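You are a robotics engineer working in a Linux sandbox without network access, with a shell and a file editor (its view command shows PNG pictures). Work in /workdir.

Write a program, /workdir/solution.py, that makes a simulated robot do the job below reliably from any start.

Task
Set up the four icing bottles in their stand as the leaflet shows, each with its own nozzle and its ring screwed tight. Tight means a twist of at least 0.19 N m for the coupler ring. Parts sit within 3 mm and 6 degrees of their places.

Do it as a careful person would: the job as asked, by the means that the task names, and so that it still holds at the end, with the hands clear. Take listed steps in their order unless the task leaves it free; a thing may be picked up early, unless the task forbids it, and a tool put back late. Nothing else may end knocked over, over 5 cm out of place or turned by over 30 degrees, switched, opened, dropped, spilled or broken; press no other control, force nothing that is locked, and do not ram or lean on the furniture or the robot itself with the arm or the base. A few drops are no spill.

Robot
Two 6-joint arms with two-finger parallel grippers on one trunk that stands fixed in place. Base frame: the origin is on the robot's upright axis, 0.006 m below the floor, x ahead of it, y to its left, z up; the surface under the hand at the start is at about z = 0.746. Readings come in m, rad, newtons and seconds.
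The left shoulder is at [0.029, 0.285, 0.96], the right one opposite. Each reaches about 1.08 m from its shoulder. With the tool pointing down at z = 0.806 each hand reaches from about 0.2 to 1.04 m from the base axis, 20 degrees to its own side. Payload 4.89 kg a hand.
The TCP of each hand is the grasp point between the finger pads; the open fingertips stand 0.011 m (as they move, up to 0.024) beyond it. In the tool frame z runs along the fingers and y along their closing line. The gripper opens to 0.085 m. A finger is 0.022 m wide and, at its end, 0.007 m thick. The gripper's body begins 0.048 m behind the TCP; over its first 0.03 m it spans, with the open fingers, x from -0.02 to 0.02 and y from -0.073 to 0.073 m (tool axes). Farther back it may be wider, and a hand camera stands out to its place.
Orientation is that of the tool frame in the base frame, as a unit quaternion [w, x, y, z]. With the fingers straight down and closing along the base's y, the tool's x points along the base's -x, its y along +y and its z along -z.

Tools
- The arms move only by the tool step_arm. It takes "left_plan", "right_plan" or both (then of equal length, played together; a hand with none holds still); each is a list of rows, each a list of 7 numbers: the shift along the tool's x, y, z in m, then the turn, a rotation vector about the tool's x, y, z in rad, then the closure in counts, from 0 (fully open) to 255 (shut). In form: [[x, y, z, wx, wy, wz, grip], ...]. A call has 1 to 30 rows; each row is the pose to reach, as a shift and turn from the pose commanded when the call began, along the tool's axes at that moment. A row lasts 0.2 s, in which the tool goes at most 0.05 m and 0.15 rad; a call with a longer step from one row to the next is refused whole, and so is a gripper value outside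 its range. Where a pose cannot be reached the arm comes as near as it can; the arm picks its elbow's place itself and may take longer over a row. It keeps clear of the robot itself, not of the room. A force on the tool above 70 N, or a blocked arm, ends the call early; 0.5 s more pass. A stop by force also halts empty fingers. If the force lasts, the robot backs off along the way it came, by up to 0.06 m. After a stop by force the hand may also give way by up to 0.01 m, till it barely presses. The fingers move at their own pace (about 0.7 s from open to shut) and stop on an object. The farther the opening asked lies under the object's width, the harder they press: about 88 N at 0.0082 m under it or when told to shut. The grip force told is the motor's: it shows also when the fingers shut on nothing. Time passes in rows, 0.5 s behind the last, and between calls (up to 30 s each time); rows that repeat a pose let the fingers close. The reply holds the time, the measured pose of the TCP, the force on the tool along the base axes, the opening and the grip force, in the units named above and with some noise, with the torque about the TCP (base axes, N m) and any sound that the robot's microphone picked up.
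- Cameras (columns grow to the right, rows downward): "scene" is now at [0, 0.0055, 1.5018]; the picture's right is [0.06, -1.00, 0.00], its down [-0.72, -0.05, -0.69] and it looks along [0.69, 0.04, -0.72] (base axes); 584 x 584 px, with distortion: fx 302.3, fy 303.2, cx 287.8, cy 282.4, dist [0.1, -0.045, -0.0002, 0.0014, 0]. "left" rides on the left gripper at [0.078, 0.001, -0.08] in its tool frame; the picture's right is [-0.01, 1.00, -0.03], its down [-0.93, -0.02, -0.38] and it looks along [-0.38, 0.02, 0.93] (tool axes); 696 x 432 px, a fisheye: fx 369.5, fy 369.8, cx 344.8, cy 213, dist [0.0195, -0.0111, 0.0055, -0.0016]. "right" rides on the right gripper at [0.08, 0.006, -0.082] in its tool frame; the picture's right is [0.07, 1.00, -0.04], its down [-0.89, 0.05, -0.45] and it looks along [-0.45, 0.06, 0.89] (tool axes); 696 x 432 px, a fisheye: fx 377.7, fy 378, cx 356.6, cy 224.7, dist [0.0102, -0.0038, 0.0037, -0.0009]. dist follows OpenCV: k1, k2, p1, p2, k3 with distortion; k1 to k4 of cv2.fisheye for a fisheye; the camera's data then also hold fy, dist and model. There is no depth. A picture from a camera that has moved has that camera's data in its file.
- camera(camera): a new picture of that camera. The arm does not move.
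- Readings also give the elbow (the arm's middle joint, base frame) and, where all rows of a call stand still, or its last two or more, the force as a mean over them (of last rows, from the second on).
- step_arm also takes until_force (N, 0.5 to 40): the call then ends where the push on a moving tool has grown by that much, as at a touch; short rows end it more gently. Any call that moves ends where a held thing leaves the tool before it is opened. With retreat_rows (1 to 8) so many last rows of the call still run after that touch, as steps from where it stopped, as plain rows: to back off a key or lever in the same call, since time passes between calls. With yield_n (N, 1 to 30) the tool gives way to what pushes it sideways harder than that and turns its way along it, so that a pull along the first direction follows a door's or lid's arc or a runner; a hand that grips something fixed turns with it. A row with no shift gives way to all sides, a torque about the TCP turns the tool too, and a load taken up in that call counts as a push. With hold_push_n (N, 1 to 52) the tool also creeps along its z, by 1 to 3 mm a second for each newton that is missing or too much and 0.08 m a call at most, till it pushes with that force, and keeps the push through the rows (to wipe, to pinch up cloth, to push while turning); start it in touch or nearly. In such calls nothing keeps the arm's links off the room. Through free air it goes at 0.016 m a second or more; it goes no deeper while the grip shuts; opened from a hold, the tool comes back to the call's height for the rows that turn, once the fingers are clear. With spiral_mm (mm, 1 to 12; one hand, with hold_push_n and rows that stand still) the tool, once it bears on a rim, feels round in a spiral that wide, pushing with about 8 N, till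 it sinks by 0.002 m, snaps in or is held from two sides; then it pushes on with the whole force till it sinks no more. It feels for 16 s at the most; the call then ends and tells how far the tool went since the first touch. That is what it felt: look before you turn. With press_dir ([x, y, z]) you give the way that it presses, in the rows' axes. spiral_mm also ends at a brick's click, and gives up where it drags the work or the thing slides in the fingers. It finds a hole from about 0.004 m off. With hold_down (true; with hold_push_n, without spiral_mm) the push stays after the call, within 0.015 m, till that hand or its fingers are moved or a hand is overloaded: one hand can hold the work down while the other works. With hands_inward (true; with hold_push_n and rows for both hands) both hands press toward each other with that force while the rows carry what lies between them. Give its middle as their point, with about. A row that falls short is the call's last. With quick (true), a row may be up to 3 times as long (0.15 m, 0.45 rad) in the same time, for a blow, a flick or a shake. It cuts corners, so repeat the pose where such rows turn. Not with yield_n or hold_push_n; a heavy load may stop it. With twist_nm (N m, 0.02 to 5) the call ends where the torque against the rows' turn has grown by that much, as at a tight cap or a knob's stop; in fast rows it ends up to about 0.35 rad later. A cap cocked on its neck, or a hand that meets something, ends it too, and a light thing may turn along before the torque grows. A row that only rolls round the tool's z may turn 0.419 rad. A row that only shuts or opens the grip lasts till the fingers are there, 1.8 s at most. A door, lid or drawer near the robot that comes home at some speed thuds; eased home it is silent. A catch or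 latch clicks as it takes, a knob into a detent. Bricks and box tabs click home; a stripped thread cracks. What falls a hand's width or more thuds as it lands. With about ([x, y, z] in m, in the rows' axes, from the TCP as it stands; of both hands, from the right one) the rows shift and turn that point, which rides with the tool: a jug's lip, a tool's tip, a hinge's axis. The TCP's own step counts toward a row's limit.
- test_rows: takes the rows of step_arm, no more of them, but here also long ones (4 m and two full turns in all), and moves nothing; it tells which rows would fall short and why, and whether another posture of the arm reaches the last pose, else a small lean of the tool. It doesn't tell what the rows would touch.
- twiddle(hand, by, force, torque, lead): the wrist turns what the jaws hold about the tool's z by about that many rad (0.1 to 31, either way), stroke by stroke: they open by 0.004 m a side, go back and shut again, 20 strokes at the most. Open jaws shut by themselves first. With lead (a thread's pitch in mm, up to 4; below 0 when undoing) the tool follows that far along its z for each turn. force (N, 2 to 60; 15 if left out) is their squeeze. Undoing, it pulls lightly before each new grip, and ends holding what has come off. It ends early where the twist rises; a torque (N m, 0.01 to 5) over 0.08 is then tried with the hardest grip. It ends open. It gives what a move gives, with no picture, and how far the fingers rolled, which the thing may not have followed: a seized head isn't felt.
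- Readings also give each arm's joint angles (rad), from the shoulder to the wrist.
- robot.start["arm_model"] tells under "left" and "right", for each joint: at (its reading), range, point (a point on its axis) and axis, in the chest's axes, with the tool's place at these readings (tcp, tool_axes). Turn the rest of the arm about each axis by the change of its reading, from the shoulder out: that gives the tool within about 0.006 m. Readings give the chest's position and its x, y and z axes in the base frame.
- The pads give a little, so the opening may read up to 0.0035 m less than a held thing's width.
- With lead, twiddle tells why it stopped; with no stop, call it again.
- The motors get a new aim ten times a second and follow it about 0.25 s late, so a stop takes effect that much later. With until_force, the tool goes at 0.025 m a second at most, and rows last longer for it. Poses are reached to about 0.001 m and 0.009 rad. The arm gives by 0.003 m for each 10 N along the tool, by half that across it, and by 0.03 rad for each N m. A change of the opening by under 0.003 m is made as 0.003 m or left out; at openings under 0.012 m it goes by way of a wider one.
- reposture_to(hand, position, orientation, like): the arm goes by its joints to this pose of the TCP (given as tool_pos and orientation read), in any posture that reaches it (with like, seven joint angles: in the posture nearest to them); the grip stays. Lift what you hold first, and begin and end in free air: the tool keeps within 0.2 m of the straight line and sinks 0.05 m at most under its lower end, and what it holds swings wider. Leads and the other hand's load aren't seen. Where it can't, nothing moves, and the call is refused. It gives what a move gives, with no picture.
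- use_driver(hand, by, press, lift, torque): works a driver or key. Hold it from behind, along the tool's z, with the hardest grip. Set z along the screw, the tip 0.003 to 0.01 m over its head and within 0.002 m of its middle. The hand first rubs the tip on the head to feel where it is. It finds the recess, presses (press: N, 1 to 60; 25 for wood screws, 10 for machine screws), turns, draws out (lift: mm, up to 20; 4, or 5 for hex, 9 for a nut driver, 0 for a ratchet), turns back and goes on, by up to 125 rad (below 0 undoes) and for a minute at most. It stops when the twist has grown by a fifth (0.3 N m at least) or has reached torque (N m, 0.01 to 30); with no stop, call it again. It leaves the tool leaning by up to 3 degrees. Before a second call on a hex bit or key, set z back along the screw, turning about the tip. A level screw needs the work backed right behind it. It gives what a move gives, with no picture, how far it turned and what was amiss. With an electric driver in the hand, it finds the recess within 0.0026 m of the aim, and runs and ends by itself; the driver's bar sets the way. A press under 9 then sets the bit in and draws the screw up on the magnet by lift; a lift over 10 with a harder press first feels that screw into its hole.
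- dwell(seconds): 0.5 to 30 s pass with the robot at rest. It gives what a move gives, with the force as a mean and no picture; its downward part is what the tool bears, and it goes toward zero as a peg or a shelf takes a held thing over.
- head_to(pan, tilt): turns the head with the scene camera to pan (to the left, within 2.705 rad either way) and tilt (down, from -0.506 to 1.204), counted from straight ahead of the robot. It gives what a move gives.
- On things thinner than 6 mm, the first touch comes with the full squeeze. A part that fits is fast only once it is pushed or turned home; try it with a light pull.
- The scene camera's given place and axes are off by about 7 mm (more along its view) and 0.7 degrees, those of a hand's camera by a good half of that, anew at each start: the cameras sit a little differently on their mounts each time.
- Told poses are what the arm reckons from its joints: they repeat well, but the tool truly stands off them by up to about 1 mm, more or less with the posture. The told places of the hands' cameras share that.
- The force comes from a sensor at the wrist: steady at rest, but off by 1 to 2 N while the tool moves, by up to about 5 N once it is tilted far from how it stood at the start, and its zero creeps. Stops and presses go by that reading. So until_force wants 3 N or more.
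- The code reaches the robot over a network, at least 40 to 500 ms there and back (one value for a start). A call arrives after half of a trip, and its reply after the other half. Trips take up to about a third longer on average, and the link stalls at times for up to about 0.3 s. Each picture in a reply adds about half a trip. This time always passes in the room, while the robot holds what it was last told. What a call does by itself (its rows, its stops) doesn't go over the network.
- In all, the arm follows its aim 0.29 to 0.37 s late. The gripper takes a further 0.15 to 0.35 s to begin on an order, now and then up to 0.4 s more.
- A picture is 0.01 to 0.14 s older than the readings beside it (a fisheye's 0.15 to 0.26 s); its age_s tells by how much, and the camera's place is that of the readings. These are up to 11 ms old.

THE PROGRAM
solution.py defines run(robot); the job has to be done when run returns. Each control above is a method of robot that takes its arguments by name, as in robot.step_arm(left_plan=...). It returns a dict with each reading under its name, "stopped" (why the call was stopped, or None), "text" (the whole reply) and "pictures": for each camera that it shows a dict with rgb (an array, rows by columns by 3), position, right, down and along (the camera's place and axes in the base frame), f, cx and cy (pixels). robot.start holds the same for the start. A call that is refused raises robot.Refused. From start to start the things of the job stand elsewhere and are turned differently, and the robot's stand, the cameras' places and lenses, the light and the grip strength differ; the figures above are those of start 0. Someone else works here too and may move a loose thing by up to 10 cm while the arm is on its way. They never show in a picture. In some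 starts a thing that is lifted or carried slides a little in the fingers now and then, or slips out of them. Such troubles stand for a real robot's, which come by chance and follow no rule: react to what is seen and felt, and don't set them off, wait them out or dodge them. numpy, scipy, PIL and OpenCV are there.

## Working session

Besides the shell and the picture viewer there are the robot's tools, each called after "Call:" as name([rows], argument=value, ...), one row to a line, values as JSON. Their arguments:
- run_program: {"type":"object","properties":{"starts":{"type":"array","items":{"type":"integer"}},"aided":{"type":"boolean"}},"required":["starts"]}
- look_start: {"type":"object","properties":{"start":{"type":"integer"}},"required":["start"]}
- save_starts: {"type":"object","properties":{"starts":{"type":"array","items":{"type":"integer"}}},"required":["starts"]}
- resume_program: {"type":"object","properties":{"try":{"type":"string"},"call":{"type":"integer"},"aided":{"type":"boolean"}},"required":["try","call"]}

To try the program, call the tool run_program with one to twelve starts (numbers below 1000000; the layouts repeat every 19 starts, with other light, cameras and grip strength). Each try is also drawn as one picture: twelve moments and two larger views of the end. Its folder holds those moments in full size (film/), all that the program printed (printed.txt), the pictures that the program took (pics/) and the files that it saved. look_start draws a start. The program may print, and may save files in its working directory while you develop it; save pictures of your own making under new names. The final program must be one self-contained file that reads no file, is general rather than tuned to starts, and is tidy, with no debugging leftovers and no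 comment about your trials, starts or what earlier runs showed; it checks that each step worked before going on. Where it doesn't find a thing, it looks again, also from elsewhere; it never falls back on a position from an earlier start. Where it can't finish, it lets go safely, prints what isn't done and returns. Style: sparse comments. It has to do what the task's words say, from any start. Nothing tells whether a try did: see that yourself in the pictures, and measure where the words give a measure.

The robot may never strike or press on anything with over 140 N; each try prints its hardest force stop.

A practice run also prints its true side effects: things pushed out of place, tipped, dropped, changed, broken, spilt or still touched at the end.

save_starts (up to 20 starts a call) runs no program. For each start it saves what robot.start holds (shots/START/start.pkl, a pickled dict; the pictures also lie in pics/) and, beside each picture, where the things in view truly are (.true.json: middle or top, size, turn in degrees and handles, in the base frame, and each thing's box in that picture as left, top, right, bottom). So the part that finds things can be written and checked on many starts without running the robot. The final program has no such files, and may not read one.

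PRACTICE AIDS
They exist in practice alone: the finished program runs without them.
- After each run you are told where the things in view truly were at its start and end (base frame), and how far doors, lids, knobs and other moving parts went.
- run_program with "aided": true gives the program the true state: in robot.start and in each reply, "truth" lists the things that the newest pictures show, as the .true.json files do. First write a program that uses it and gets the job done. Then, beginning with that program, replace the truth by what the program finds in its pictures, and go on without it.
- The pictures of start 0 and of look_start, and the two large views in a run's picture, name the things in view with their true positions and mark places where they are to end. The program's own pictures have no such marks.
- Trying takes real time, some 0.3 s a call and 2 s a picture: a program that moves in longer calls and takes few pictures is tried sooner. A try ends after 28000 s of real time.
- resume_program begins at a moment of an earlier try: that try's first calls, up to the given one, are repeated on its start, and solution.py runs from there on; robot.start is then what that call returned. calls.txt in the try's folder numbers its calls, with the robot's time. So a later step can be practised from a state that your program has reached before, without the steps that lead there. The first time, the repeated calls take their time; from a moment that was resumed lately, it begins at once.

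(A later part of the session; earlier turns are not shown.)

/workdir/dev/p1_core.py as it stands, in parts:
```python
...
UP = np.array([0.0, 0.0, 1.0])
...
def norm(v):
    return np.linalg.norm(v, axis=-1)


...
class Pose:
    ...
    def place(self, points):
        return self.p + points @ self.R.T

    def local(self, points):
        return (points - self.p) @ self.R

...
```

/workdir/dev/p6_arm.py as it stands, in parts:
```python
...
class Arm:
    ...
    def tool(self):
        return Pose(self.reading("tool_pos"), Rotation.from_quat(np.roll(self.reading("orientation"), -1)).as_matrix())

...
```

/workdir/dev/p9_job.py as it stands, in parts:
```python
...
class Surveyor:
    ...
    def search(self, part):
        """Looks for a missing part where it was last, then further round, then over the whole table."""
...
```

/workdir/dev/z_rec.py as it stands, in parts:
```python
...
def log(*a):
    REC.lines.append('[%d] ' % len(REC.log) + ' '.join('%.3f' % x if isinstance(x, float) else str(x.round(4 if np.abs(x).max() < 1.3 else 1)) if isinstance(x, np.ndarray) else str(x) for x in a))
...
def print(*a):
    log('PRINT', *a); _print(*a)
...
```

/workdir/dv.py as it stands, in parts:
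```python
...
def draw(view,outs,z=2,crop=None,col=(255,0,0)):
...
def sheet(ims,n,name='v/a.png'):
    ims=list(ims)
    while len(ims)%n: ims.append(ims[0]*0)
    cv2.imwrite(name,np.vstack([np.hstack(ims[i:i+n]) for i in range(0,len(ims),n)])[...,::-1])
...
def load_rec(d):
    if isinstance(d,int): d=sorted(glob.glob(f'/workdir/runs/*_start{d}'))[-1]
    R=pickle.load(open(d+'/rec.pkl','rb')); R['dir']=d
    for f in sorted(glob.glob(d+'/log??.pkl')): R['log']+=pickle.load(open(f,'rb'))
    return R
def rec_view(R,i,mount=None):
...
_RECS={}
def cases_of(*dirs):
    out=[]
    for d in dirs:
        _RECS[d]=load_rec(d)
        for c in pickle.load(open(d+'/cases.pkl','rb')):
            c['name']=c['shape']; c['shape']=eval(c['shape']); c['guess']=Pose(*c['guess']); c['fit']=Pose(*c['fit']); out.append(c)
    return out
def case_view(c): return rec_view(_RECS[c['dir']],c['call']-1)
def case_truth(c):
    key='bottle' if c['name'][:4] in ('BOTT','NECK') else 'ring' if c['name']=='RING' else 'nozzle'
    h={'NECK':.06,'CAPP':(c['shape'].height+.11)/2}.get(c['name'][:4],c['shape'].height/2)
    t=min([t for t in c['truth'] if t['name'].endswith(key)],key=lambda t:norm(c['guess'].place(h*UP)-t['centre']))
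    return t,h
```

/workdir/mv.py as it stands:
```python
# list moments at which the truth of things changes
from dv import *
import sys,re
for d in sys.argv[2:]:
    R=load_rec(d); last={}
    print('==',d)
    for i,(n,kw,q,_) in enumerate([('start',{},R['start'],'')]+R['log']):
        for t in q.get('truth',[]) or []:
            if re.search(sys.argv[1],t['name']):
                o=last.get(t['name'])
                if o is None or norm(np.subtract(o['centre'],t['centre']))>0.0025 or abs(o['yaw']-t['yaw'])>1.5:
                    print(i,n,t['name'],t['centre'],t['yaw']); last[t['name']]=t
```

```bash
cd /workdir && cat sh.py; cat > j6.py <<'E'
from dv import *
import sys
for d in sys.argv[1:]:
    R=load_rec(d)
    for i,(name,kw,q,_) in enumerate(R['log']):
        if name=='twiddle':
            h=kw['hand']; prev=R['log'][i-1][2]
            print(d[5:],i+1,h,'by %.2f'%kw['by'],'j6 before %.2f after %.2f'%(prev[h+'_joint angles'][-1],q[h+'_joint angles'][-1]),'rolled',q.get('fingers rolled'),'strokes',q.get('strokes'),'dt %.0f'%(q['t']-prev['t']),'dp',(np.array(q[h+'_tool_pos'])-prev[h+'_tool_pos'])*1e3,(q['stopped'] or '')[:40])
print(R['start']['arm_model']['right']['range'])
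E
python3 j6.py runs/018_start{96,99,113,102,106,56}
```

```text
from dv import *
import sys,re
R=load_rec(sys.argv[1])
for a in sys.argv[2:]:
  lo,hi=(list(map(int,a.split('-')))*2)[:2] if '-' not in a else map(int,a.split('-'))
  for i in range(lo,hi+1):
    n,kw,q,_=R['log'][i-1]
    side=kw.get('hand') or kw.get('camera') or ('left' if 'left_plan' in kw else 'right')
    k={a:(len(b),np.round(b[-1],3).tolist()) if 'plan' in a else b for a,b in kw.items()}
    if n=='camera' or 'refused' in q: print(i,n,k,q.get('refused','')); continue
    extra=[l for l in q['text'].split('\n') if not re.match(r'(left_|right_|chest|head|t:)',l)]
    print(i,n,k,'t',q['t'],*[q[f'{side}_{x}'] for x in ('tool_pos','force','torque','grip_width','finger_force')],extra)
018_start96 200 right by 16.85 j6 before -1.16 after 2.67 rolled 16.406 strokes 6 dt 60 dp [ 2.1 -1.7 -7.6] 
018_start99 230 right by 16.85 j6 before -1.75 after 2.53 rolled 16.842 strokes 6 dt 60 dp [ 0.5  1.7 -7.1] 
018_start113 207 right by 16.85 j6 before 0.32 after 1.45 rolled 16.842 strokes 7 dt 68 dp [ 0.9  1.  -6.8] 
018_start113 267 right by 16.85 j6 before -1.72 after 2.56 rolled 16.842 strokes 6 dt 61 dp [ 1.1  1.7 -7.3] 
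018_start102 243 left by 16.85 j6 before -0.77 after -1.92 rolled 16.842 strokes 7 dt 70 dp [ 0.4 -1.7 -6.4] 
018_start102 277 left by 16.85 j6 before 1.27 after 0.13 rolled 16.842 strokes 7 dt 69 dp [ 0.2  0.1 -6.7] 
018_start102 311 left by 16.85 j6 before 0.17 after -0.96 rolled 16.842 strokes 7 dt 71 dp [ 0.3 -1.4 -7. ] 
018_start102 346 left by 16.85 j6 before 0.66 after -0.48 rolled 16.842 strokes 7 dt 70 dp [ 0.4 -0.7 -6.6] 
018_start106 243 right by 16.85 j6 before -0.13 after 2.65 rolled 15.359 strokes 6 dt 60 dp [ 1.2 -0.4 -5.4] 
018_start106 244 right by 1.49 j6 before 2.65 after 2.02 rolled 1.484 strokes 2 dt 24 dp [ 0.2 -0.3 -0.1] 
018_start106 278 right by 16.85 j6 before 1.26 after 2.39 rolled 16.842 strokes 6 dt 70 dp [ 0.2 -1.1 -8. ] 
018_start106 330 right by 16.85 j6 before -0.46 after 2.68 rolled 15.708 strokes 6 dt 61 dp [ 0.7  0.8 -6.5] 
018_start106 331 right by 1.14 j6 before 2.68 after 1.70 rolled 1.134 strokes 2 dt 24 dp [-0.1  0.4 -0.2] 
018_start106 376 right by 16.85 j6 before -1.66 after 2.62 rolled 16.842 strokes 6 dt 61 dp [ 1.8  1.3 -6.9] 
018_start56 265 right by 16.85 j6 before 0.32 after 1.47 rolled 16.842 strokes 7 dt 70 dp [ 1.3  0.6 -7.3] 
018_start56 298 right by 16.85 j6 before -1.21 after -0.08 rolled 16.842 strokes 7 dt 65 dp [ 0.2  0.4 -7.1] 
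018_start56 351 right by 16.85 j6 before 0.94 after 2.09 rolled 16.842 strokes 7 dt 66 dp [-0.3 -0.7 -7.3] 
018_start56 411 right by 16.85 j6 before -1.88 after 2.40 rolled 16.842 strokes 6 dt 60 dp [ 1.5  0.6 -7.2] 
[[-2.96706, 2.96706], [-1.65806, 1.95477], [0.0, 0.0], [0.03491, 2.86234], [-1.15192, 4.76475], [-2.96706, 2.96706], [-3.05433, 3.05433]]
```

```bash
cd /workdir && for s in 98 100 109; do echo == $s; awk '/PLAN the gold/{f=1} f{print; n++} n>24{exit}' runs/018_start$s/log.txt | cut -c1-200; done
```

```text
== 98
[155] PLAN the gold nozzle True right cost 8.5 beta 90 open 0.036 tilt 102
[158] confirm [ 2.4  0.1 -0. ] 8.472 0.724
[160] descended [-0.5908  0.4364 -0.0671] None [-0.5 -0.1  0.4]
[162] gripped 0.025 26.7 [-0.3 -0.3  0. ]
[165] in hand [ 1.3  0.  -1.6] False [-0.  -7.7 -1.9] 0.878
[165] neck [-0.8213  0.5098  0.3783] [0.8235] [1.9]
[165] PRINT Trying again: the gold nozzle lies badly in the fingers.
[179] pan [-0.6919 -0.6111 -0.0857] [ 85.9 -34.7   0.2] 0.693
[179] survey 4 views
[197] pan [-0.3775 -0.7527 -0.1137] [-1.1 -4.7  0.2] 0.623
[197] survey 9 views
[215] pan [ 1.9  1.3 -0.4] [ 0.5 -6.6 -0.1] 0.660
[215] survey 7 views
[235] pan [-1.0494  0.3477 -0.1206] [-1.7 -3.6  0.2] 0.868
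[235] survey 9 views 
   the red nozzle [ 0.8057 -0.1278  0.7576] 100
[248] pan [ 1.3 -1.7 -0.1] [2.  2.3 0.1] 0.979
[248] survey 6 views 
   the white ring [ 0.4855 -0.2359  0.7564] 0 
   the white ring [ 0.5558 -0.3162  0.7605] 0
[263] pan [ 7.4 -1.9 -0. ] [ 7.4 -1.9 -0. ] 0.048
[263] survey 7 views
[282] pan [-0.2  1.8 -0.1] [-0.2  1.8  0. ] 0.905
[282] survey 8 views 
   the white ring [ 0.5801 -0.205   0.7705] 0 
== 100
[155] PLAN the gold nozzle True left cost 3.3 beta -0 open 0.036 tilt 0
[157] confirm [ 0.7209 -0.3982  0.0124] 0.083 0.842
[159] descended [0.2439 0.3971 0.0947] None [-0.6  0.9 -0.6]
[161] gripped 0.023 23.6 [-0.8  0.5 -1.1]
[164] in hand [ 0.2599  0.     -0.0446] False [-0.024   0.8758  0.    ] 0.735
[164] neck [0.2794 1.0317 0.2041] [0.7197] [3.8]
[172] find stand (array([-0., -0., -0.]), array([0.6348, 0.6696, 0.6608])) (array([-0., -0., -0.]), array([0.6304, 0.6739, 0.6608]))
[179] inspect [-0.2  1.9 -4.6] 0.826 0.880
[179] stand [-0.0289  0.0764  0.1402] [0.8425 0.9922 0.68  ]
[179] sits [0.2359 1.0533 0.2614] 0.000
[183] in hand [ 0.0774 -0.     -0.0091] False [0.6135 0.7518 0.    ] 0.758
[183] neck [0.5759 1.0311 0.3014] [0.7516] [3.8]
[186] lowered [-0.1903  0.0411 -0.3654] [0.9 1.  0.8]
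[189] neck [0.9943 1.0433 0.4135] [0.8022] [3.9]
[189] seated? 0.908
[189] sits [-0.8444 -0.0753 -0.0136] 0.629
[189] PLAN the black nozzle True left cost 3.2 beta -0 open 0.036 tilt 0
[191] confirm [ 0.3614 -0.3356 -0.0067] 0.029 0.697
[193] descended [ 0.0985 -0.3093  0.1891] None [-0.3  1.6 -1. ]
[195] gripped 0.022 24.2 [-0.4  1.4 -0.7]
[198] in hand [-0.2396  0.     -0.389 ] False [-1.0969  0.7581  0.    ] 0.794
[198] neck [ 0.2461  0.079  -0.0062] [0.7736] [2.0]
[201] lowered [ 0.1571  0.1439 -0.0578] [0.5 0.4 0.1]
[204] neck [ 0.5684  0.3334 -0.0623] [0.8736] [1.5]
[204] seated? 0.797
== 109
[133] PLAN the gold nozzle True right cost 8.1 beta -90 open 0.036 tilt 101
[136] confirm [-0.1164 -0.8037 -0.007 ] 1.407 0.795
[138] descended [ 0.1192 -0.1946 -0.3227] None [-0.3  1.2  0.4]
[140] gripped 0.022 18.7 [-0.5  0.8  3.2]
[144] in hand [ 4.6  0.  -3.4] True [ 0.  -1.4 -0.2] 0.741
[144] neck [-0.602   0.6591  0.8892] [0.6234] [0.3]
[147] lowered [-0.3  0.5  3.5] [-3.5  2.1 -2.2]
[148] TEXT heard: thud
[150] neck [-0.4386  0.381   1.075 ] [0.7234] [0.6]
[150] seated? 0.062
[158] inspect [ -3.5  -3.4 -10.4] 30.645 0.500
[158] neck [-0.7651 -0.8798 -0.6825] [0.815] [1.0]
[158] sits [-3.2 -2.1 -3.7] 30.645
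[158] PRINT Trying again: the gold nozzle does not sit in its place.
[158] PLAN the gold nozzle True right cost 5.3 beta -15 open 0.035 tilt 31
[160] confirm [-1.1  2.5  0. ] 7.771 0.606
[162] descended [0.0127 0.5427 0.5562] None [ 0.7  0.  -0.5]
[164] gripped 0.018 0.6 [ 0.6 -0.4  1.5]
[166] PRINT Trying again: the fingers did not get the gold nozzle.
[179] pan [-1.4 -0.7 -0.1] [-1.  -4.7 -0.4] 0.758
[179] survey 5 views 
   the gold nozzle [0.6617 0.0998 0.7445] 102
[179] PLAN the gold nozzle True right cost 9.0 beta -90 open 0.036 tilt 102
[184] confirm [-1.165  -0.1697  0.0031] 0.387 0.866
[186] descended [-0.4407 -0.0082 -0.3007] None [0.3 0.7 0.4]
```

```bash
cd /workdir && cat > ly.py <<'E'
import sys,re
for d in sys.argv[1:]:
    L=open(d+'/log.txt').read().split('\n')
    for i,l in enumerate(L):
        m=re.search(r'PLAN the (\w+) nozzle (\w+) (\w+) cost (\S+) beta (\S+) open (\S+) tilt (\d+)',l)
        if m and int(m[7])>20:
            out=[d[5:8]+':'+d.split('start')[1],l.split()[0],m[1],m[2][0],m[3][0],'b'+m[5],'t'+m[7]]
            for k in L[i+1:]:
                if 'PLAN' in k: break
                k=re.sub(r'^\[\d+\] ','',k); k=re.sub(r'(\.\d)\d{3,}',r'\1',k); k=re.sub(r' +',' ',k)
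                if k.startswith('confirm'): out.append('c'+k[8:])
                if k.startswith('gripped'): out.append('g'+k[12:])
                if k.startswith('in hand'): out.append('H'+k[8:].replace('False','F').replace('True','T'))
                if k.startswith('lowered'): out.append('L'+k[8:])
                if k.startswith('feel'): out.append('FEEL')
                if k.startswith('seated?'): out.append('s'+k[8:12])
                if k.startswith('PRINT'): out.append(k[20:50])
            print(*out)
E
python3 ly.py runs/013* runs/018*
```

```text
013:102 [233] black T l b-90 t102 c[ 0.6 1.0 -0.0] 2.439 0.677 g2 24.5 [ 0.9 -0.3 0.3] H[-0.9 0. 0.0] F [ 0. -0.694 0.1] 0.833 L[ 0.097 -0.1 -0.7] [-0.2 0.6 -3.9] s0.87
013:104 [158] black T r b90 t103 c[ 0.786 -0.4 -0.0] 2.232 0.737 g2 19.7 [-0.5 0.8 -0.6] H[ 0.2 0. -1.1] F [-0. -4.3 -0.9] 0.694 L[-0.0 0.6 0.1] [3.4 0. 0. ] s0.81
013:104 [173] red T r b75 t102 c[-0.6 -0.2 0.007 ] 1.184 0.842 g2 19.5 [-0.7 -0.6 0.5] H[-0.313 0. 0.1] F [-0.1 -0.4 -0.3] 0.848 L[0.4 0.1 1.2] [1.9 0.5 0.2] s0.84
013:105 [159] black T r b-90 t103 c[ 0.5 -0.5 -0.004 ] 1.075 0.732 g2 29.5 [-0.1 -0.1 -0.4] H[ 0.3 0. -0.3] F [-0. -0.2 -0.3] 0.872 L[-0.4 -0.3 1.4] [-0.7 -1.9 -1.7] s0.90
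013:106 [151] black T r b-75 t89 c[-0.0 -0.6 -0.0] 7.133 0.798 g2 30.0 [0.1 1.3 0.8] H[-3.3 0. 2.5] F [-0. 7.1 0.1] 0.693 L[-0.1 0.3 -0.6] [-2.9 -8.2 3.5] s0.87
013:106 [176] red T r b-90 t100 c[ 0.8 -0.0 0.0] 0.536 0.704 g2 30.0 [0.5 0.8 0.3] H[-0.6 0. 0.4] F [-0. -0.4 3.5] 0.771 L[-0.5 -0.3 0.0] [-3.2 -8.2 4. ] s0.82
013:110 [153] black T r b-90 t103 c[ 0.1 0.1 -0.0] 0.490 0.661 g2 31.9 [ 0. -0.2 0.6] H[0.596 0. 0.4] F [ 0. -0.0 -0.3] 0.829 H[0.5 0. 0.4] F [ 0. -0.0 -0.2] 0.780 L[-0.6 0.0 -0.0] [-1.2 -2.1 0.2] s0.93
013:112 [232] gold T r b-90 t102 c[ 0.0 -0.0 0.0] 0.038 0.866 g2 22.0 [-0.2 -0.5 -0.1] H[ 0.4 0. -0.5] F [ 0. 0.7 -0.0] 0.880 L[ 0.5 0.3 -0.0] [-1.9 0. -0.2] s0.87
013:113 [116] silver T r b-75 t86 c[ 0.1 0.546 -0.0] 1.307 0.730 g2 21.3 [ 0.2 1.2 -0.2] H[-0.5 0. 0.1] F [-0.8 -2.7 2.8] 0.616 L[-0.4 0.4 0.3] [ 0. -2.5 4.7] s0.78
013:98 [128] gold T r b90 t103 c[ 2.9 0.6 -0. ] 7.228 0.763 g5 29.7 [-0.5 0.2 0. ] H[ 1.9 -0. 2.3] T [-0. 3.3 -2.1] 0.929 L[-0.3 0.2 9.7] [ 0.7 2.8 -2.8] FEEL s0.96
013:98 [145] black T r b-90 t103 c[ 0.2 1.2 -0.0] 0.655 0.764 g2 19.8 [ 1.6 0.6 -0.1] H[-0.5 0. 0.5] F [-0. 0.5 0.7] 0.855 L[ 0.4 0.1 -0.1] [-3.8 3.9 -1.8] s0.96
013:98 [161] red T r b-90 t99 c[-1.5 1.5 0. ] 2.187 0.640 g2 19.6 [ 0.8 0.3 -0.1] H[-0.128 0. -0.1] F [-0. 0.4 2.7] 0.800 L[0.2 0.1 0.3] [-4.3 3.7 -2.2] s0.80
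013:99 [116] silver T r b-90 t90 c[ 0.0 -0.1 -0.0] 1.025 0.654 g2 36.8 [ 0.5 -0.5 0.7] H[ 0.3 0. -0.5] F [ 0. -0.064 -0.336] 0.863 L[ 0.1 0.1 -0.1] [ 0.4 -3. 0.7] s0.87
018:102 [184] black T l b90 t102 c[ 0.5 2.1 -0. ] 0.828 0.842 g2 24.4 [-0.1 -0.5 1. ] H[-0.5 0. -0.7] F [ 0. -1.1 0.4] 0.697 L[ 0.1 -0. 1.7] [ 0. -0.7 0.3] s0.77
018:106 [174] black T r b-75 t89 c[ 0.1 0.3 -0.0] 4.210 0.865 g2 30.0 [0.3 0.7 0.4] H[-0.5 0. -0.3] F [-0.2 2.9 0.6] 0.688 L[ 0.5 0.6 -0.0] [-2.5 -7.8 3.5] s0.93
018:106 [199] red T r b-90 t101 c[ 0.5 -0.3 0.0] 0.765 0.688 g2 29.4 [0.7 1.1 0. ] H[ 0.9 0. -0.0] F [ 0. -0.018 -0.7] 0.726 L[ 0.1 -0.2 0.9] [-2.8 -8.1 4.1] s0.75
018:109 [133] gold T r b-90 t101 c[-0.1 -0.8 -0.007 ] 1.407 0.795 g2 18.7 [-0.5 0.8 3.2] H[ 4.6 0. -3.4] T [ 0. -1.4 -0.2] 0.741 L[-0.3 0.5 3.5] [-3.5 2.1 -2.2] s0.06 the gold nozzle does not sit i
018:109 [158] gold T r b-15 t31 c[-1.1 2.5 0. ] 7.771 0.606 g8 0.6 [ 0.6 -0.4 1.5] the fingers did not get the go
018:109 [179] gold T r b-90 t102 c[-1.165 -0.1 0.0] 0.387 0.866 g3 19.2 [ 0.6 0.6 -0.3] H[-0.9 0. 0.0] F [-0. -0.0 -0.0] 0.889 L[ 0.3 -0.4 0.0] [-3.2 1.2 -2.1] s0.91
018:113 [125] silver T r b-75 t89 c[-0.0 -0.2 -0.0] 2.943 0.809 g2 21.6 [0. 1. 0.6] H[-1.6 0. 0.4] F [ 0.1 4.8 -0.5] 0.769 L[ 0.6 0.1 -0.6] [-0.1 -2.8 4.1] s0.73
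018:51 [126] silver T r b-90 t106 c[ 0.1 0.4 -0.0] 0.770 0.638 g2 16.8 [-0.2 0.3 -0.1] H[ 0.4 0. -0.6] F [-0. 0.2 0.7] 0.921 L[-0.4 -0.0 0.6] [ 1.7 -0.1 1.1] s0.76
018:51 [206] red F r b-105 t100 c[-0.6 1.6 0. ] 0.451 0.840 g2 19.9 [0.7 0.3 0.1] H[-0.1 0. -1.4] F [0.0 0.8 0.3] 0.877 L[ 0.6 -0.3 0.402 ] [0.1 0.5 0.7]
018:51 [228] red T r b-90 t100 c[0.1 0.2 0.0] 1.137 0.787 g2 16.5 [0.4 0.2 0.1] H[0.936 0. 0.1] F [-0. -0.1 0.1] 0.747 H[0.8 0. 0.1] F [-0. -0.0 0.3] 0.720 L[-0.4 -0.1 1.5] [2.5 0.2 0.7] s0.80
018:56 [116] silver T r b-90 t106 c[-0.3 0.1 -0.0] 1.049 0.709 g2 23.2 [-0.5 -0.2 0.3] H[ 0.2 0. -0.3] F [-0. -0.0 1.1] 0.933 H[ 3.8 0. -0.2] T [ 0. -0.1 0.0] 0.940 L[ 0.1 -0.1 0.2] [-0.1 -1.1 -0.7] s0.80
018:87 [178] black T r b-75 t85 c[-0.6 -0.1 -0.0] 1.795 0.775 g2 21.8 [-0.5 -0.2 -0.1] H[-1.9 0. 2.1] F [-0.2 3.5 0.8] 0.709 L[ 0.103 0.0 -0.0] [3.2 0.6 4.8] s0.89
018:87 [203] red T r b-90 t101 c[-0.0 0.5 0.0] 0.360 0.677 g2 20.2 [-1.2 0.3 -0.5] H[-0.3 0. -0.1] F [-0. -0.2 1.5] 0.750 L[0.9 0.6 0.2] [3. 2.2 4.7] s0.85
018:98 [155] gold T r b90 t102 c[ 2.4 0.1 -0. ] 8.472 0.724 g5 26.7 [-0.3 -0.3 0. ] H[ 1.3 0. -1.6] F [-0. -7.7 -1.9] 0.878 the gold nozzle lies badly in  gold nozzle is nowhere to be s gold nozzle is not in its plac
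018:99 [118] silver T r b-82 t85 c[-0.3 -0.0 -0.0] 1.288 0.638 g2 36.7 [ 0.3 -0.7 0.5] H[-3.9 0. 4.7] F [ 0.1 6.9 -0.4] 0.753 L[-0.1 0.2 0.1] [ 1.2 -3.6 1. ] s0.76
```

```bash
cd /workdir && grep -n "PRINT Trying again: the gold nozzle does not" runs/018_start100/log.txt; awk '/PLAN the white/{c++} c==2{print; n++} n>22{exit}' runs/018_start100/log.txt | cut -c1-200; python3 - <<'E'
from dv import *
R=load_rec('runs/018_start109')
print([t for t in R['log'][143][2]['truth'] if 'star' in t['name']])
E
```

```text
150:[296] PRINT Trying again: the gold nozzle does not sit in its place.
[272] PLAN the white ring True left cost 2.8 beta -0 open 0.049 tilt 0
[274] confirm [ 0.1021  0.5765 -0.0148] 0.003 0.967
[276] descended [ 0.052   0.4787 -0.3207] None [ 1.   0.6 -0.5]
[278] gripped 0.036 29.6 [ 0.4  1.1 -0.1]
[281] in hand [-0.0664  0.     -0.2646] False [ 0.073  -0.2011  0.    ] 1.000
[281] neck [0.5428 0.8225 0.4283] [0.7907 0.7895] [3.5, 1.2]
[289] find stand (array([ 0.,  0., -0.]), array([0.6565, 0.6261, 0.6696])) (array([ 0.,  0., -0.]), array([0.6522, 0.6217, 0.6652]))
[296] inspect [ 0.1  2.  -0.4] 5.629 0.778
[296] neck [ 0.5  0.8 -1.5] [0.8675] [1.6]
[296] sits [0.1 2.1 6.6] 5.629
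[296] PRINT Trying again: the gold nozzle does not sit in its place.
[299] PLAN the gold nozzle True left cost 3.0 beta -15 open 0.036 tilt 6
[304] confirm [-1.1 -3.5 -0. ] 7.767 0.487
[304] PRINT Trying again: the gold nozzle is no longer where it was.
[313] pan [ 0.7218  0.4936 -0.0049] [ 42.7 -62.7  -0.1] 0.597
[313] survey 4 views
[318] TEXT heard: thud
[331] pan [ 0.403  -0.0916 -0.1386] [ 1.6 -3.9 -0.3] 0.641
[331] survey 9 views 
   the gold nozzle [0.4827 0.1086 0.7911] 102
[331] PRINT Trying again: neither hand can get at the gold nozzle.
[339] pan [-0.0829 -0.14    0.0231] [ 86.7 -31.1  -0.1] 0.691
[339] survey 4 views 
[{'name': 'star icing nozzle', 'centre': [0.649, 0.013, 0.919], 'size': [0.026, 0.026, 0.04], 'yaw': -5.0, 'tilt': 12, 'foot_top_z': [0.896, 0.942]}]
```

```bash
cd /workdir && cat rp.py; grep -h -A12 "PLAN the [a-z]* nozzle True" runs/01[38]*/log.txt | grep lowered | sed -E 's/.*lowered \[ *[-0-9.]+ +[-0-9.]+ +([-0-9.]+).*/\1/' | sort -g | awk '{printf "%.1f ",$1}'; echo; grep -h "feel" runs/01[38]*/log.txt | cut -c1-60
```

```text
# replay a recorded run with its own solution.py; dump the single-picture fits as cases
import sys,pickle,glob,cv2,numpy as np,inspect
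d=sys.argv[1]
src=open(d+'/solution.py').read().split('# ---- dev-only recorder')[0]
exec(src)
R=pickle.load(open(d+'/rec.pkl','rb'))
for f in sorted(glob.glob(d+'/log??.pkl')): R['log']+=pickle.load(open(f,'rb'))
class Rp:
    class Refused(Exception): pass
    start=R['start']; i=0
    def __getattr__(s,name):
        def f(**kw):
            n,k,q,_=R['log'][Rp.i]; Rp.i+=1; assert n==name,(Rp.i,n,name)
            if 'refused' in q: raise s.Refused(q['refused'])
            q=dict(q); q['pictures']={c:dict(v,rgb=cv2.imdecode(v['rgb'],-1)) for c,v in q.get('pictures',{}).items()}
            return q
        return f
def log(*a): pass
log_text=log
cases=[]
SH={id(BOTTLE):'BOTTLE',id(NECK):'NECK',id(RING):'RING',**{id(v):f'CONES["{k}"]' for k,v in CONES.items()},**{id(v):f'CAPPED["{k}"]' for k,v in CAPPED.items()}}
def hook(fn):
    def g(shape,views,guess,*a,**k):
        r=fn(shape,views,guess,*a,**k); fr=inspect.currentframe().f_back
        if 'self' in fr.f_locals and len(views)==1:
            job=fr.f_locals['self']
            cases.append(dict(dir=d,call=Rp.i,where=fr.f_code.co_name,outer=fr.f_back.f_code.co_name,shape=SH[id(shape)],guess=(guess.p,guess.R),fit=(r[0].p,r[0].R),support=r[1],truth=R['log'][Rp.i-1][2].get('truth'),
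               stand=(job.world.stand.p,job.world.stand.R),parts=[p.pose and (p.pose.p,p.pose.R) for p in job.world.parts],k=job.world.parts.index(fr.f_locals.get('part') or fr.f_locals.get('ring'))))
        return r
    return g
fit_part=hook(fit_part); locate=hook(locate)
try: run(Rp())
finally: pickle.dump(cases,open(d+'/cases.pkl','wb')); print(d,len(cases),Rp.i,len(R['log']))
-2.0 -1.6 -1.3 -0.9 -0.9 -0.9 -0.8 -0.8 -0.7 -0.7 -0.7 -0.7 -0.7 -0.7 -0.6 -0.6 -0.6 -0.6 -0.6 -0.6 -0.5 -0.5 -0.4 -0.4 -0.4 -0.4 -0.4 -0.4 -0.4 -0.4 -0.3 -0.3 -0.3 -0.3 -0.2 -0.2 -0.1 -0.1 -0.1 -0.1 -0.1 -0.1 -0.1 -0.0 -0.0 -0.0 0.0 0.0 0.0 0.1 0.1 0.1 0.1 0.1 0.2 0.2 0.2 0.2 0.2 0.2 0.2 0.3 0.3 0.4 0.4 0.4 0.4 0.5 0.6 0.7 0.8 0.8 0.8 0.9 0.9 0.9 1.0 1.0 1.2 1.4 1.4 1.4 1.5 1.5 1.7 1.7 1.8 3.5 9.7 11.3 
[362] feel None [0.7232 0.1057 0.8853] , tilt: [0.122, 0.682
[96] feel stopped in row 3 (left hand): it sank and bears ag
[289] feel None [0.7924 0.1045 0.8975] , tilt: [0.106, 0.782
[213] feel None [ 0.6764 -0.1042  0.8815] , tilt: [-0.049, 0
[284] feel None [0.5936 0.007  0.8815] , tilt: [-0.049, 0.86
[193] feel None [0.5519 0.0072 0.891 ] , tilt: [0.066, 0.948
[177] feel stopped in row 3 (left hand): it sank and bears a
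[216] feel None [0.7295 0.0561 0.9182] , tilt: [0.093, 0.873
[315] feel stopped in row 3 (right hand): it sank and bears 
[142] feel None [0.5012 0.0407 0.8991] , tilt: [0.098, 0.771
[113] feel None [0.7691 0.2155 0.8346] , tilt: [0.152, 0.819
[190] feel None [0.5587 0.1897 0.889 ] , tilt: [0.152, 0.819
[230] feel None [0.6238 0.1739 0.8897] , tilt: [0.152, 0.819
[75] feel None [0.4901 0.171  0.8328] , tilt: [0.108, 0.887]
[338] feel None [0.7214 0.1086 0.8865] , tilt: [0.122, 0.682
[130] feel stopped in row 3 (left hand): it sank and bears a
[322] feel None [ 0.5586 -0.0222  0.881 ] , tilt: [-0.049, 0
[358] feel None [0.5028 0.0212 0.883 ] , tilt: [-0.049, 0.86
[275] feel None [0.5768 0.0147 0.8803] , tilt: [0.038, 0.663
[343] feel None [0.6615 0.0661 0.8792] , tilt: [-0.009, 0.79
[270] feel None [0.6382 0.1777 0.8893] , tilt: [0.218, 0.719
[308] feel None [ 0.558  -0.0219  0.881 ] , tilt: [-0.086, 0
```

```bash
cd /workdir && python3 - <<'E'
s=open('rp.py').read()
s=s.replace(""",**{id(v):f'CAPPED["{k}"]' for k,v in CAPPED.items()}}""","}")
s=s.replace("""        if 'self' in fr.f_locals and len(views)==1:
            job=fr.f_locals['self']""","""        if fr.f_code.co_name=='held_pose': fr=fr.f_back
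        if 'self' in fr.f_locals and len(views)==1:
            job=fr.f_locals['self']""")
open('rp.py','w').write(s)
E
time (ls -d runs/018* runs/013* | xargs -P2 -n1 timeout 280 python3 rp.py 2>&1 | grep -v "^Trying\|^Stop\|^Not done\|^All four" | tail -30)
```

```text
Still running in the background as job /tmp/bash_jobs.1000/03f6b9d14f6e (pid 4846).
```

```bash
cd /workdir && ls runs/01[38]*/cases.pkl | wc -l; ps aux | grep rp.py | head -5; for d in runs/018*; do echo -n "${d#runs/018_start}: "; grep -E " neck " $d/log.txt | sed -E 's/.*\] \[([^]]*)\] \[([^]]*)\]$/\1|\2/' | awk -F'|' '{split($1,a," "); split($2,b,","); if(a[1]<0.6||(a[2]!=""&&a[2]<0.55)||b[1]>2.5||b[2]+0>2.5) printf "(%.2f %.2f|%s) ",a[1],a[2],$2}'; echo; done; grep -h "seated?" runs/018*/log.txt | awk '{print $3}' | sort -g | head -24 | tr '\n' ' '
```

```text
14
agent     4851  0.0  0.0   3528  2412 ?        S    10:13   0:00 xargs -P2 -n1 timeout 280 python3 rp.py
agent     5084  0.0  0.0   7696  3300 ?        S    10:30   0:00 timeout 280 python3 rp.py runs/018_start113
agent     5115  0.0  0.0   7696  3188 ?        S    10:31   0:00 timeout 280 python3 rp.py runs/018_start51
100: (0.88 0.00|3.7) (0.81 0.00|3.4) (0.82 0.00|2.8) (0.72 0.00|3.8) (0.75 0.00|3.8) (0.80 0.00|3.9) (0.77 0.00|3.9) (0.79 0.00|3.1) (0.82 0.85|2.9, 0.1) (0.80 0.89|2.7, 0.5) (0.90 0.91|2.9, 0.2) (0.79 0.79|3.5, 1.2) 
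102: (0.85 0.00|3.4) (0.85 0.00|3.2) (0.89 0.00|3.2) (0.81 0.00|2.8) (0.75 0.00|2.8) (0.95 0.84|2.6, 0.9) (0.84 0.88|2.9, 1.7) (0.83 0.32|1.2, 1.5) (0.84 0.38|1.9, 1.6) 
106: (0.83 0.00|4.1) (0.81 0.00|4.1) (0.91 0.00|4.0) (0.77 0.92|2.7, 0.9) (0.73 0.94|2.8, 0.9) (0.80 0.81|3.3, 0.7) (0.79 0.85|3.2, 0.8) (0.91 0.81|2.7, 1.1) (0.91 0.89|2.9, 1.2) (0.74 0.89|3.3, 1.0) (0.84 0.54|3.4, 2.9) (0.69 0.54|2.5, 2.5) (0.32 0.05|3.2, 8.3) 
109: (0.82 0.00|2.7) (0.76 0.00|5.0) (0.84 0.00|5.1) (0.90 0.00|4.7) (0.79 0.81|3.6, 0.4) (0.80 0.84|3.4, 0.4) (0.74 1.00|3.1, 0.6) (0.74 0.94|3.1, 0.8) (0.92 1.00|3.3, 0.5) (0.84 0.85|3.4, 0.9) (0.84 0.87|3.3, 1.1) (0.96 0.86|2.9, 1.2) (0.94 0.84|2.9, 1.2) (0.87 0.86|3.4, 1.1) (0.87 0.76|3.6, 0.9) (0.59 0.57|3.3, 1.1) (0.29 0.32|2.1, 4.4) 
113: (0.55 0.00|2.0) (0.78 0.00|2.9) (0.79 0.00|2.9) (0.85 0.85|3.2, 0.5) (0.95 0.65|3.4, 1.8) (0.95 0.73|3.7, 1.6) (0.64 0.00|3.5, 2.5) (0.33 0.41|2.9, 4.0) 
51: (0.57 0.00|1.0) (0.70 0.00|3.8) (0.83 0.00|3.8) (0.84 0.00|3.8) (0.82 0.00|3.4) (0.85 0.00|3.9) (0.85 0.00|3.0) (0.53 0.00|4.1) (0.53 0.00|3.8) (0.89 0.83|4.2, 1.0) (0.86 0.89|4.1, 0.9) (0.90 0.54|3.8, 1.5) (0.80 0.63|3.7, 1.4) (0.48 0.54|2.2, 1.3) 
56: (0.60 0.00|4.3) (0.75 0.00|4.3) (0.78 0.00|3.8) (0.77 0.00|3.6) (0.88 0.00|3.1) (0.69 0.00|3.4) (0.76 0.00|3.2) (0.72 0.00|3.6) (0.84 0.57|3.8, 0.2) (0.82 0.55|4.1, 0.5) (0.91 0.43|2.9, 0.7) (0.85 0.46|3.1, 1.1) (0.63 0.71|2.9, 0.4) (0.77 0.73|3.1, 0.1) (0.87 0.86|2.8, 1.1) (0.65 0.76|3.1, 0.7) (0.88 1.00|2.9, 3.9) (0.72 0.83|3.1, 3.1) (0.72 0.00|3.1, 3.8) (0.75 0.95|4.8, 1.3) (0.84 0.83|4.6, 1.2) (0.69 0.54|3.8, 1.1) (0.88 0.43|4.0, 1.0) (0.73 0.73|3.4, 0.3) (0.14 0.24|1.1, 8.3) 
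77: (0.79 0.00|2.6) (0.89 0.00|3.2) (0.60 0.83|3.3, 0.3) (0.70 0.38|1.1, 0.4) (0.73 0.46|1.7, 0.6) 
87: (0.84 0.00|4.0) (0.89 0.00|3.9) (0.90 0.00|3.9) (0.54 0.00|0.9) (0.58 0.00|0.6) (0.73 0.71|2.6, 0.4) (0.76 0.77|2.9, 1.5) (0.79 0.65|3.3, 1.1) (0.84 0.68|3.1, 0.9) (0.64 0.68|3.0, 1.1) (0.70 0.90|3.1, 1.1) (0.85 0.43|2.4, 0.9) (0.76 0.54|2.3, 1.1) (0.91 0.35|3.6, 2.1) (0.88 0.73|2.9, 2.3) (0.80 0.76|2.7, 2.2) 
96: (0.78 0.00|2.9) (0.87 0.00|2.7) (0.82 0.94|2.6, 0.5) (0.54 0.94|0.9, 0.6) (0.59 0.86|1.7, 0.6) (0.32 0.20|2.9, 1.5) 
98: (0.74 0.00|3.8) (0.86 0.00|3.6) (0.94 0.00|3.6) 
99: (0.92 0.55|4.5, 2.8) (0.95 0.57|4.4, 2.8) (1.00 0.00|4.5, 1.3) (0.84 0.83|3.5, 0.5) (0.85 0.51|2.4, 0.6) (0.94 0.51|3.3, 0.5) 
0.062 0.628 0.716 0.735 0.736 0.736 0.750 0.758 0.764 0.765 0.765 0.771 0.776 0.776 0.776 0.778 0.784 0.787 0.789 0.797 0.797 0.797 0.797 0.803 
```

```bash
cd /workdir && kill -- -$(cat /tmp/bash_jobs.1000/03f6b9d14f6e/pid); ls runs/01[38]*/cases.pkl | tr '\n' ' '; grep -h "cpu" runs/018*/log.txt | tr '\n' ' '; echo; grep -h -B1 "find stand" runs/018*/log.txt | grep -v "find stand\|^--" | sed -E 's/(\.[0-9]{2})[0-9]+/\1/g' | awk -F'[][]' '{split($8,b,","); if (b[1]<3.3) print}'; grep -h "find stand" runs/018*/log.txt | wc -l
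```

```text
runs/013_start102/cases.pkl runs/013_start104/cases.pkl runs/013_start105/cases.pkl runs/013_start106/cases.pkl runs/013_start107/cases.pkl runs/013_start109/cases.pkl runs/013_start110/cases.pkl runs/013_start112/cases.pkl runs/013_start113/cases.pkl runs/013_start96/cases.pkl runs/013_start99/cases.pkl runs/018_start102/cases.pkl runs/018_start106/cases.pkl runs/018_start109/cases.pkl [405] cpu 351 wall 1731 [361] cpu 109 wall 1615 [410] cpu 135 wall 1882 [445] cpu 200 wall 1860 [301] cpu 383 wall 1464 [348] cpu 122 wall 1193 [445] cpu 181 wall 1988 [346] cpu 136 wall 1592 [394] cpu 136 wall 1629 [234] cpu 269 wall 1021 [301] cpu 116 wall 796 [264] cpu 95 wall 1010 
[73] stand [-0.05 -0.44 -0.02] [0.54]
[321] neck [ 1.15  0.34 -0.02] [0.88 1.   ] [2.9, 3.9]
31
```

```bash
cd /workdir && cat > t14.py <<'E'
from dv import *
import os
out=[]
for f in sorted(glob.glob('runs/01[38]*/cases.pkl')):
    d=os.path.dirname(f)
    for c in cases_of(d):
        if c['where']=='carry' and c['truth']:
            v=case_view(c); t,h=case_truth(c); c['view']=v; c['t']=t; c['h']=h; c['shape']=c['name']; out.append(c)
    import dv; dv._RECS.clear()
for c in out: del c['view'].image
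pickle.dump(out,open('v/held.pkl','wb')); print(len(out))
E
python3 t14.py; cat > t15.py <<'E'
from dv import *
C=pickle.load(open('v/held.pkl','rb'))
for c in C:
    v=c['view']; v.image=cv2.GaussianBlur(v.rgb.astype(np.float32), (0, 0), 0.8); c['shape']=eval(c['shape'])
if __name__=='__main__':
  for i,c in enumerate(C):
    v,t,h=c['view'],c['t'],c['h']
    e=(t['centre']-c['guess'].place(h*UP))@v.tool.R*1e3; f=(t['centre']-c['fit'].place(h*UP))@v.tool.R*1e3
    tt=t.get('tilt',0)
    if norm(e)>2 or norm(f)>2.5 or abs(tt-np.degrees(c['guess'].tilt))>4 or abs(tt-np.degrees(c['fit'].tilt))>4:
        print(i,c['dir'][5:],c['call'],c['name'][-8:],'true-exp',e.round(1),'true-fit',f.round(1),'tilt true',tt,'exp %.0f fit %.0f sup %.2f tool %.0f'%(np.degrees(c['guess'].tilt),np.degrees(c['fit'].tilt),c['support'],180-np.degrees(v.tool.tilt)))
E
python3 t15.py
```

```text
136
3 013_start102 197 BOTTLE true-exp [1.9 0.1 0.4] true-fit [ 2.9 -0.4 -1.3] tilt true 1 exp 0 fit 1 sup 0.75 tool 0
15 013_start104 152 ["gold"] true-exp [-1.4  0.6  1.7] true-fit [-0.9  0.1  2.1] tilt true 1 exp 0 fit 0 sup 0.73 tool 0
19 013_start105 65 BOTTLE true-exp [-0.3  0.2  0.3] true-fit [ 1.7  0.3 -2.1] tilt true 0 exp 0 fit 1 sup 0.76 tool 0
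22 013_start105 123 BOTTLE true-exp [ 0.7  0.5 -0.3] true-fit [ 1.7  0.5 -2. ] tilt true 0 exp 0 fit 1 sup 0.78 tool 0
31 013_start106 106 BOTTLE true-exp [ 1.9 -0.2  0.7] true-fit [ 1.5 -0.6 -0.4] tilt true 1 exp 1 fit 1 sup 0.74 tool 1
34 013_start106 162 "black"] true-exp [-0.5  0.1 -0.6] true-fit [ 3.1 -0.1 -4.6] tilt true 6 exp 0 fit 7 sup 0.69 tool 75
57 013_start112 173 BOTTLE true-exp [3.8 0.1 1.6] true-fit [ 2.2 -0.  -1.9] tilt true 3 exp 0 fit 4 sup 0.71 tool 45
64 013_start112 287 RING true-exp [0.5 0.2 0.7] true-fit [-0.5 -0.4  0.7] tilt true 6 exp 0 fit 5 sup 0.79 tool 30
66 013_start113 81 BOTTLE true-exp [0.1 1.1 1.8] true-fit [1.4 1.4 0.9] tilt true 0 exp 0 fit 1 sup 0.71 tool 0
67 013_start113 95 BOTTLE true-exp [0.3 1.4 0.3] true-fit [1.1 2.3 0.5] tilt true 0 exp 0 fit 0 sup 0.53 tool 15
75 013_start96 77 BOTTLE true-exp [-0.3 -0.9  3.4] true-fit [ 0.6 -1.1  3. ] tilt true 0 exp 0 fit 2 sup 0.47 tool 0
86 013_start99 109 BOTTLE true-exp [-2.8  0.2  5.4] true-fit [-2.3 -1.3  4. ] tilt true 2 exp 0 fit 2 sup 0.54 tool 30
92 018_start102 73 BOTTLE true-exp [0.6 0.6 0.4] true-fit [ 2.6 -0.1 -1.2] tilt true 0 exp 0 fit 1 sup 0.75 tool 0
93 018_start102 85 BOTTLE true-exp [ 1.  -0.1 -0.3] true-fit [ 2.8 -0.8 -1.8] tilt true 1 exp 0 fit 1 sup 0.72 tool 0
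94 018_start102 100 BOTTLE true-exp [ 0.6  0.1 -0.1] true-fit [ 2.4 -0.1 -1.9] tilt true 0 exp 0 fit 1 sup 0.76 tool 0
95 018_start102 114 BOTTLE true-exp [ 0.3 -0.1  0.2] true-fit [ 2.3 -0.6 -1.8] tilt true 0 exp 0 fit 1 sup 0.72 tool 0
96 018_start102 129 BOTTLE true-exp [ 0.7 -0.7 -0. ] true-fit [ 2.3 -1.4 -1.3] tilt true 0 exp 0 fit 1 sup 0.74 tool 0
110 018_start106 126 silver"] true-exp [ 0.4 -0.4  0.1] true-fit [ 2.5 -0.9 -1.2] tilt true 0 exp 0 fit 13 sup 0.91 tool 30
125 018_start109 144 ["gold"] true-exp [2.5 0.4 0.6] true-fit [-2.1 -0.3  4.2] tilt true 12 exp 12 fit 11 sup 0.74 tool 78
127 018_start109 207 "black"] true-exp [ 1.6 -0.4 -1.6] true-fit [ 1.5 -0.9 -1.3] tilt true 0 exp 0 fit 1 sup 0.88 tool 0
128 018_start109 221 S["red"] true-exp [ 1.1  0.6 -0.5] true-fit [ 1.2  0.1 -0.3] tilt true 0 exp 0 fit 4 sup 0.77 tool 15
```

```bash
cd /workdir && python3 - <<'E'
from dv import *
R=load_rec('runs/018_start98')
ims=[]
for i in (158,165):
    v=rec_view(R,i-1); t=[t for t in v.truth if 'star' in t['name']][0]; print(t, v.tool.p, v.tool.local(np.array(t['centre']))*1e3, np.degrees(v.tool.tilt))
    ims.append(draw(v,[np.array([t['centre']])],3,(t['centre'],90)))
sheet(ims,2)
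E
grep -B1 -A9 "survey" runs/018_start98/log.txt | grep gold; python3 sh.py runs/018_start98 163-168 | cut -c1-260
```

```text
{'name': 'star icing nozzle', 'centre': [0.802, -0.3, 0.761], 'size': [0.026, 0.026, 0.04], 'yaw': 84.0, 'tilt': 102, 'foot_top_z': [0.739, 0.784]} [ 0.7934 -0.2976  0.8295] [ 5.0876  0.5146 68.912 ] 168.37304180897883
{'name': 'star icing nozzle', 'centre': [0.481, 0.052, 0.936], 'size': [0.026, 0.026, 0.04], 'yaw': 14.0, 'tilt': 21, 'foot_top_z': [0.911, 0.961]} [0.4973 0.0412 0.9324] [ 7.6655  0.1585 18.3292] 102.26867908379224
   the gold nozzle [ 0.8015 -0.3005  0.7614] 102 
[300] PRINT Stopping: the gold nozzle is nowhere to be seen.
[301] PRINT Not done: the gold nozzle is not in its place; the black nozzle is not in its place; the red nozzle is not in its place; the ring of the blue bottle is not tight; the ring of the green bottle is not tight; the ring of the pink bottle is not tight; the ring of the yellow bottle is not tight.
163 step_arm {'right_plan': (6, [-0.002, 0.0, -0.03, -0.002, 0.003, 0.007, 199.811])} t 407.0 [0.809, -0.302, 0.8102] [-0.7, -0.3, 0.2] [0.05, -0.09, 0.01] 0.0252 26.4 ["right joints allow a turn about the tool's z of: [2.618, -3.316]"]
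164 step_arm {'right_plan': (22, [0.402, 0.217, -0.144, -0.148, 1.407, 0.195, 199.811])} t 412.2 [0.4976, 0.0413, 0.9327] [1.0, 2.5, -2.5] [0.17, 0.33, 0.39] 0.0252 26.9 ["right joints allow a turn about the tool's z of: [2.793, -3.316]"]
165 camera {'camera': 'right'} 
166 step_arm {'right_plan': (10, [-0.181, -0.0, 0.039, 0.0, 0.0, 0.0, 199.811]), 'until_force': 4} t 415.1 [0.4977, 0.041, 0.899] [0.8, 2.7, -2.4] [0.16, 0.32, 0.39] 0.0219 15.8 ["right joints allow a turn about the tool's z of: [2.793, -3.316]", "stopped in r
167 step_arm {'right_plan': (2, [0.0, 0.0, 0.0, 0.0, 0.0, 0.0, 155.039])} t 416.6 [0.4974, 0.0411, 0.899] [0.7, 3.0, -2.3] [0.15, 0.31, 0.41] 0.0332 0.1 ["right joints allow a turn about the tool's z of: [2.793, -3.316]"]
168 step_arm {'right_plan': (9, [0.0, 0.0, -0.06, 0.0, 0.0, 0.0, 155.039])} t 419.1 [0.5471, 0.0095, 0.912] [0.8, 2.9, -2.3] [0.12, 0.32, 0.4] 0.0332 0.1 ["right joints allow a turn about the tool's z of: [2.793, -3.142]"]
```

View /workdir/v/a.png

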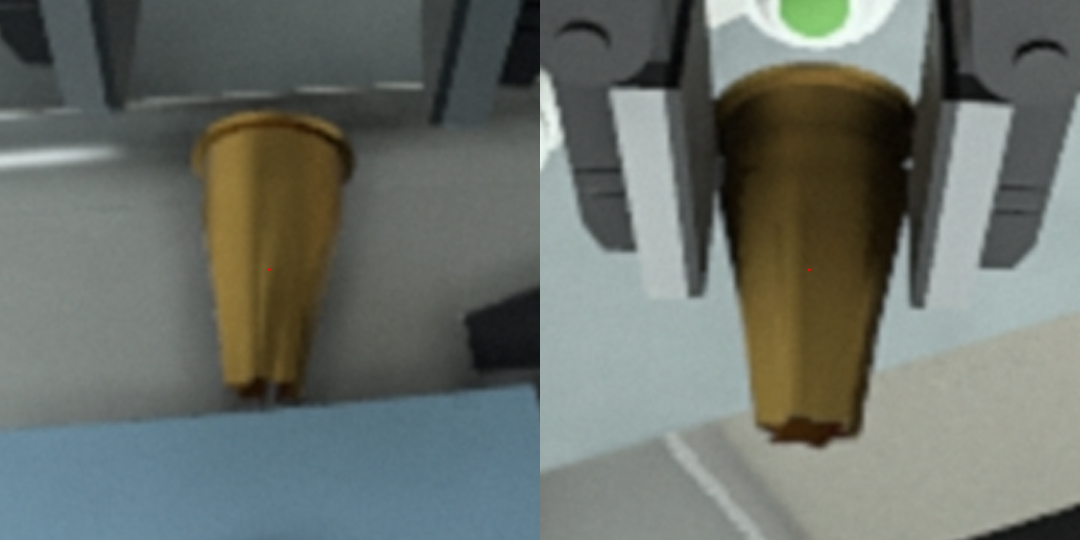

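```bash
cd /workdir && cat > st.py <<'E'
import sys,re
for d in sys.argv[1:]:
    out=''
    for l in open(d+'/log.txt'):
        if ' twiddle ' in l: out+=' | T%.1f%s'%(float(l.split()[2]),'' if 'None' in l else '!')
        m=re.search(r'stroke (.*?) (-?\d\.\d+) 0\.0\d\d \[.*\] \[(.*)\]',l)
        if m and 'fell' not in m[1]: out+=' %s%.2f(%.2f)'%('' if m[1]=='None' else '*',float(m[2]),float(m[3].split()[2]))
        m=re.search(r'home\? \[(.*)\] (\S+) (\S+)',l)
        if m: out+=' h%.1f/%.2f'%(float(m[1].split()[2]),float(m[3]))
    print(d.split('start')[1],out)
E
python3 st.py runs/018*; python3 mv.py 'stand' runs/018_start{102,87,77,100}; grep -l "slipped" runs/01*/log.txt
```

```text
100  | T16.8 0.90(0.06) 0.89(0.19) *0.16(-0.03) h0.5/0.89
102  | T16.8 0.90(0.02) 0.89(0.18) *0.11(-0.04) h0.1/0.82 | T16.8 0.90(0.02) 0.90(0.16) *0.18(-0.03) h0.1/0.87 | T16.8 0.90(0.01) 0.90(0.17) *0.15(-0.02) h0.9/0.77 | T16.8 0.89(0.03) 0.89(0.13) *0.17(-0.03) h0.4/0.80
106  | T15.4 | T16.8 0.90(0.06) 0.89(0.16) *0.18(0.01) h-0.1/0.72 | T16.8 0.90(0.06) 0.90(0.18) *0.30(0.02) h0.8/0.81 | T15.7 | T16.8 0.90(0.05) 0.89(0.18) *0.23(0.03) h1.4/0.80 | T16.8 h1.1/0.10
109  | T16.8 0.90(0.05) 0.90(0.13) *0.30(-0.01) h-1.8/0.74 | T16.8 0.90(0.05) 0.89(0.13) *0.33(0.00) h0.9/0.87 | T16.8 0.90(0.01) 0.90(0.10) *0.33(0.00) h0.5/0.88 | T16.8 h10.1/0.27
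113  | T16.8 0.90(0.01) 0.90(0.10) *0.32(-0.03) h0.8/0.80 | T16.8 h9.8/0.29
51  | T16.8 h-2.4/0.44
56  | T16.8 0.90(0.03) 0.90(0.04) *0.66(0.02) h1.3/0.89 | T16.8 0.90(0.03) 0.89(0.11) *0.32(0.21) h1.5/0.61 | T16.8 0.90(0.02) 0.89(0.17) *0.25(0.05) h-1.4/0.61 | T16.8 h-2.0/0.17
77  | T16.8 0.90(0.04) 0.89(0.13) *0.33(0.01) h-0.0/0.68 | T16.8 0.89(0.02) 0.89(0.12) *0.31(0.03) h1.4/0.82 | T16.8 0.90(0.03) 0.89(0.11) *0.31(-0.01) h1.5/0.84 | T16.4 h1.9/0.86
87  | T16.8 0.90(0.01) 0.90(0.12) *0.30(0.26) h-2.0/0.63 | T16.8 0.90(0.03) 0.90(0.09) *0.28(0.23) h1.7/0.77 | T16.8 0.90(0.01) 0.90(0.10) *0.27(0.20) h1.0/0.92 | T16.8 h0.8/0.82
96  | T16.4 h-0.9/0.12
98 
99  | T16.8 h2.3/0.76
== runs/018_start102
0 start bottle stand [0.619, 0.081, 0.761] 8.0
== runs/018_start87
0 start bottle stand [0.594, -0.031, 0.755] 143.0
== runs/018_start77
0 start bottle stand [0.673, 0.167, 0.763] 139.0
== runs/018_start100
0 start bottle stand [0.519, 0.07, 0.762] -67.0
runs/011_start13/log.txt
runs/013_start112/log.txt
```

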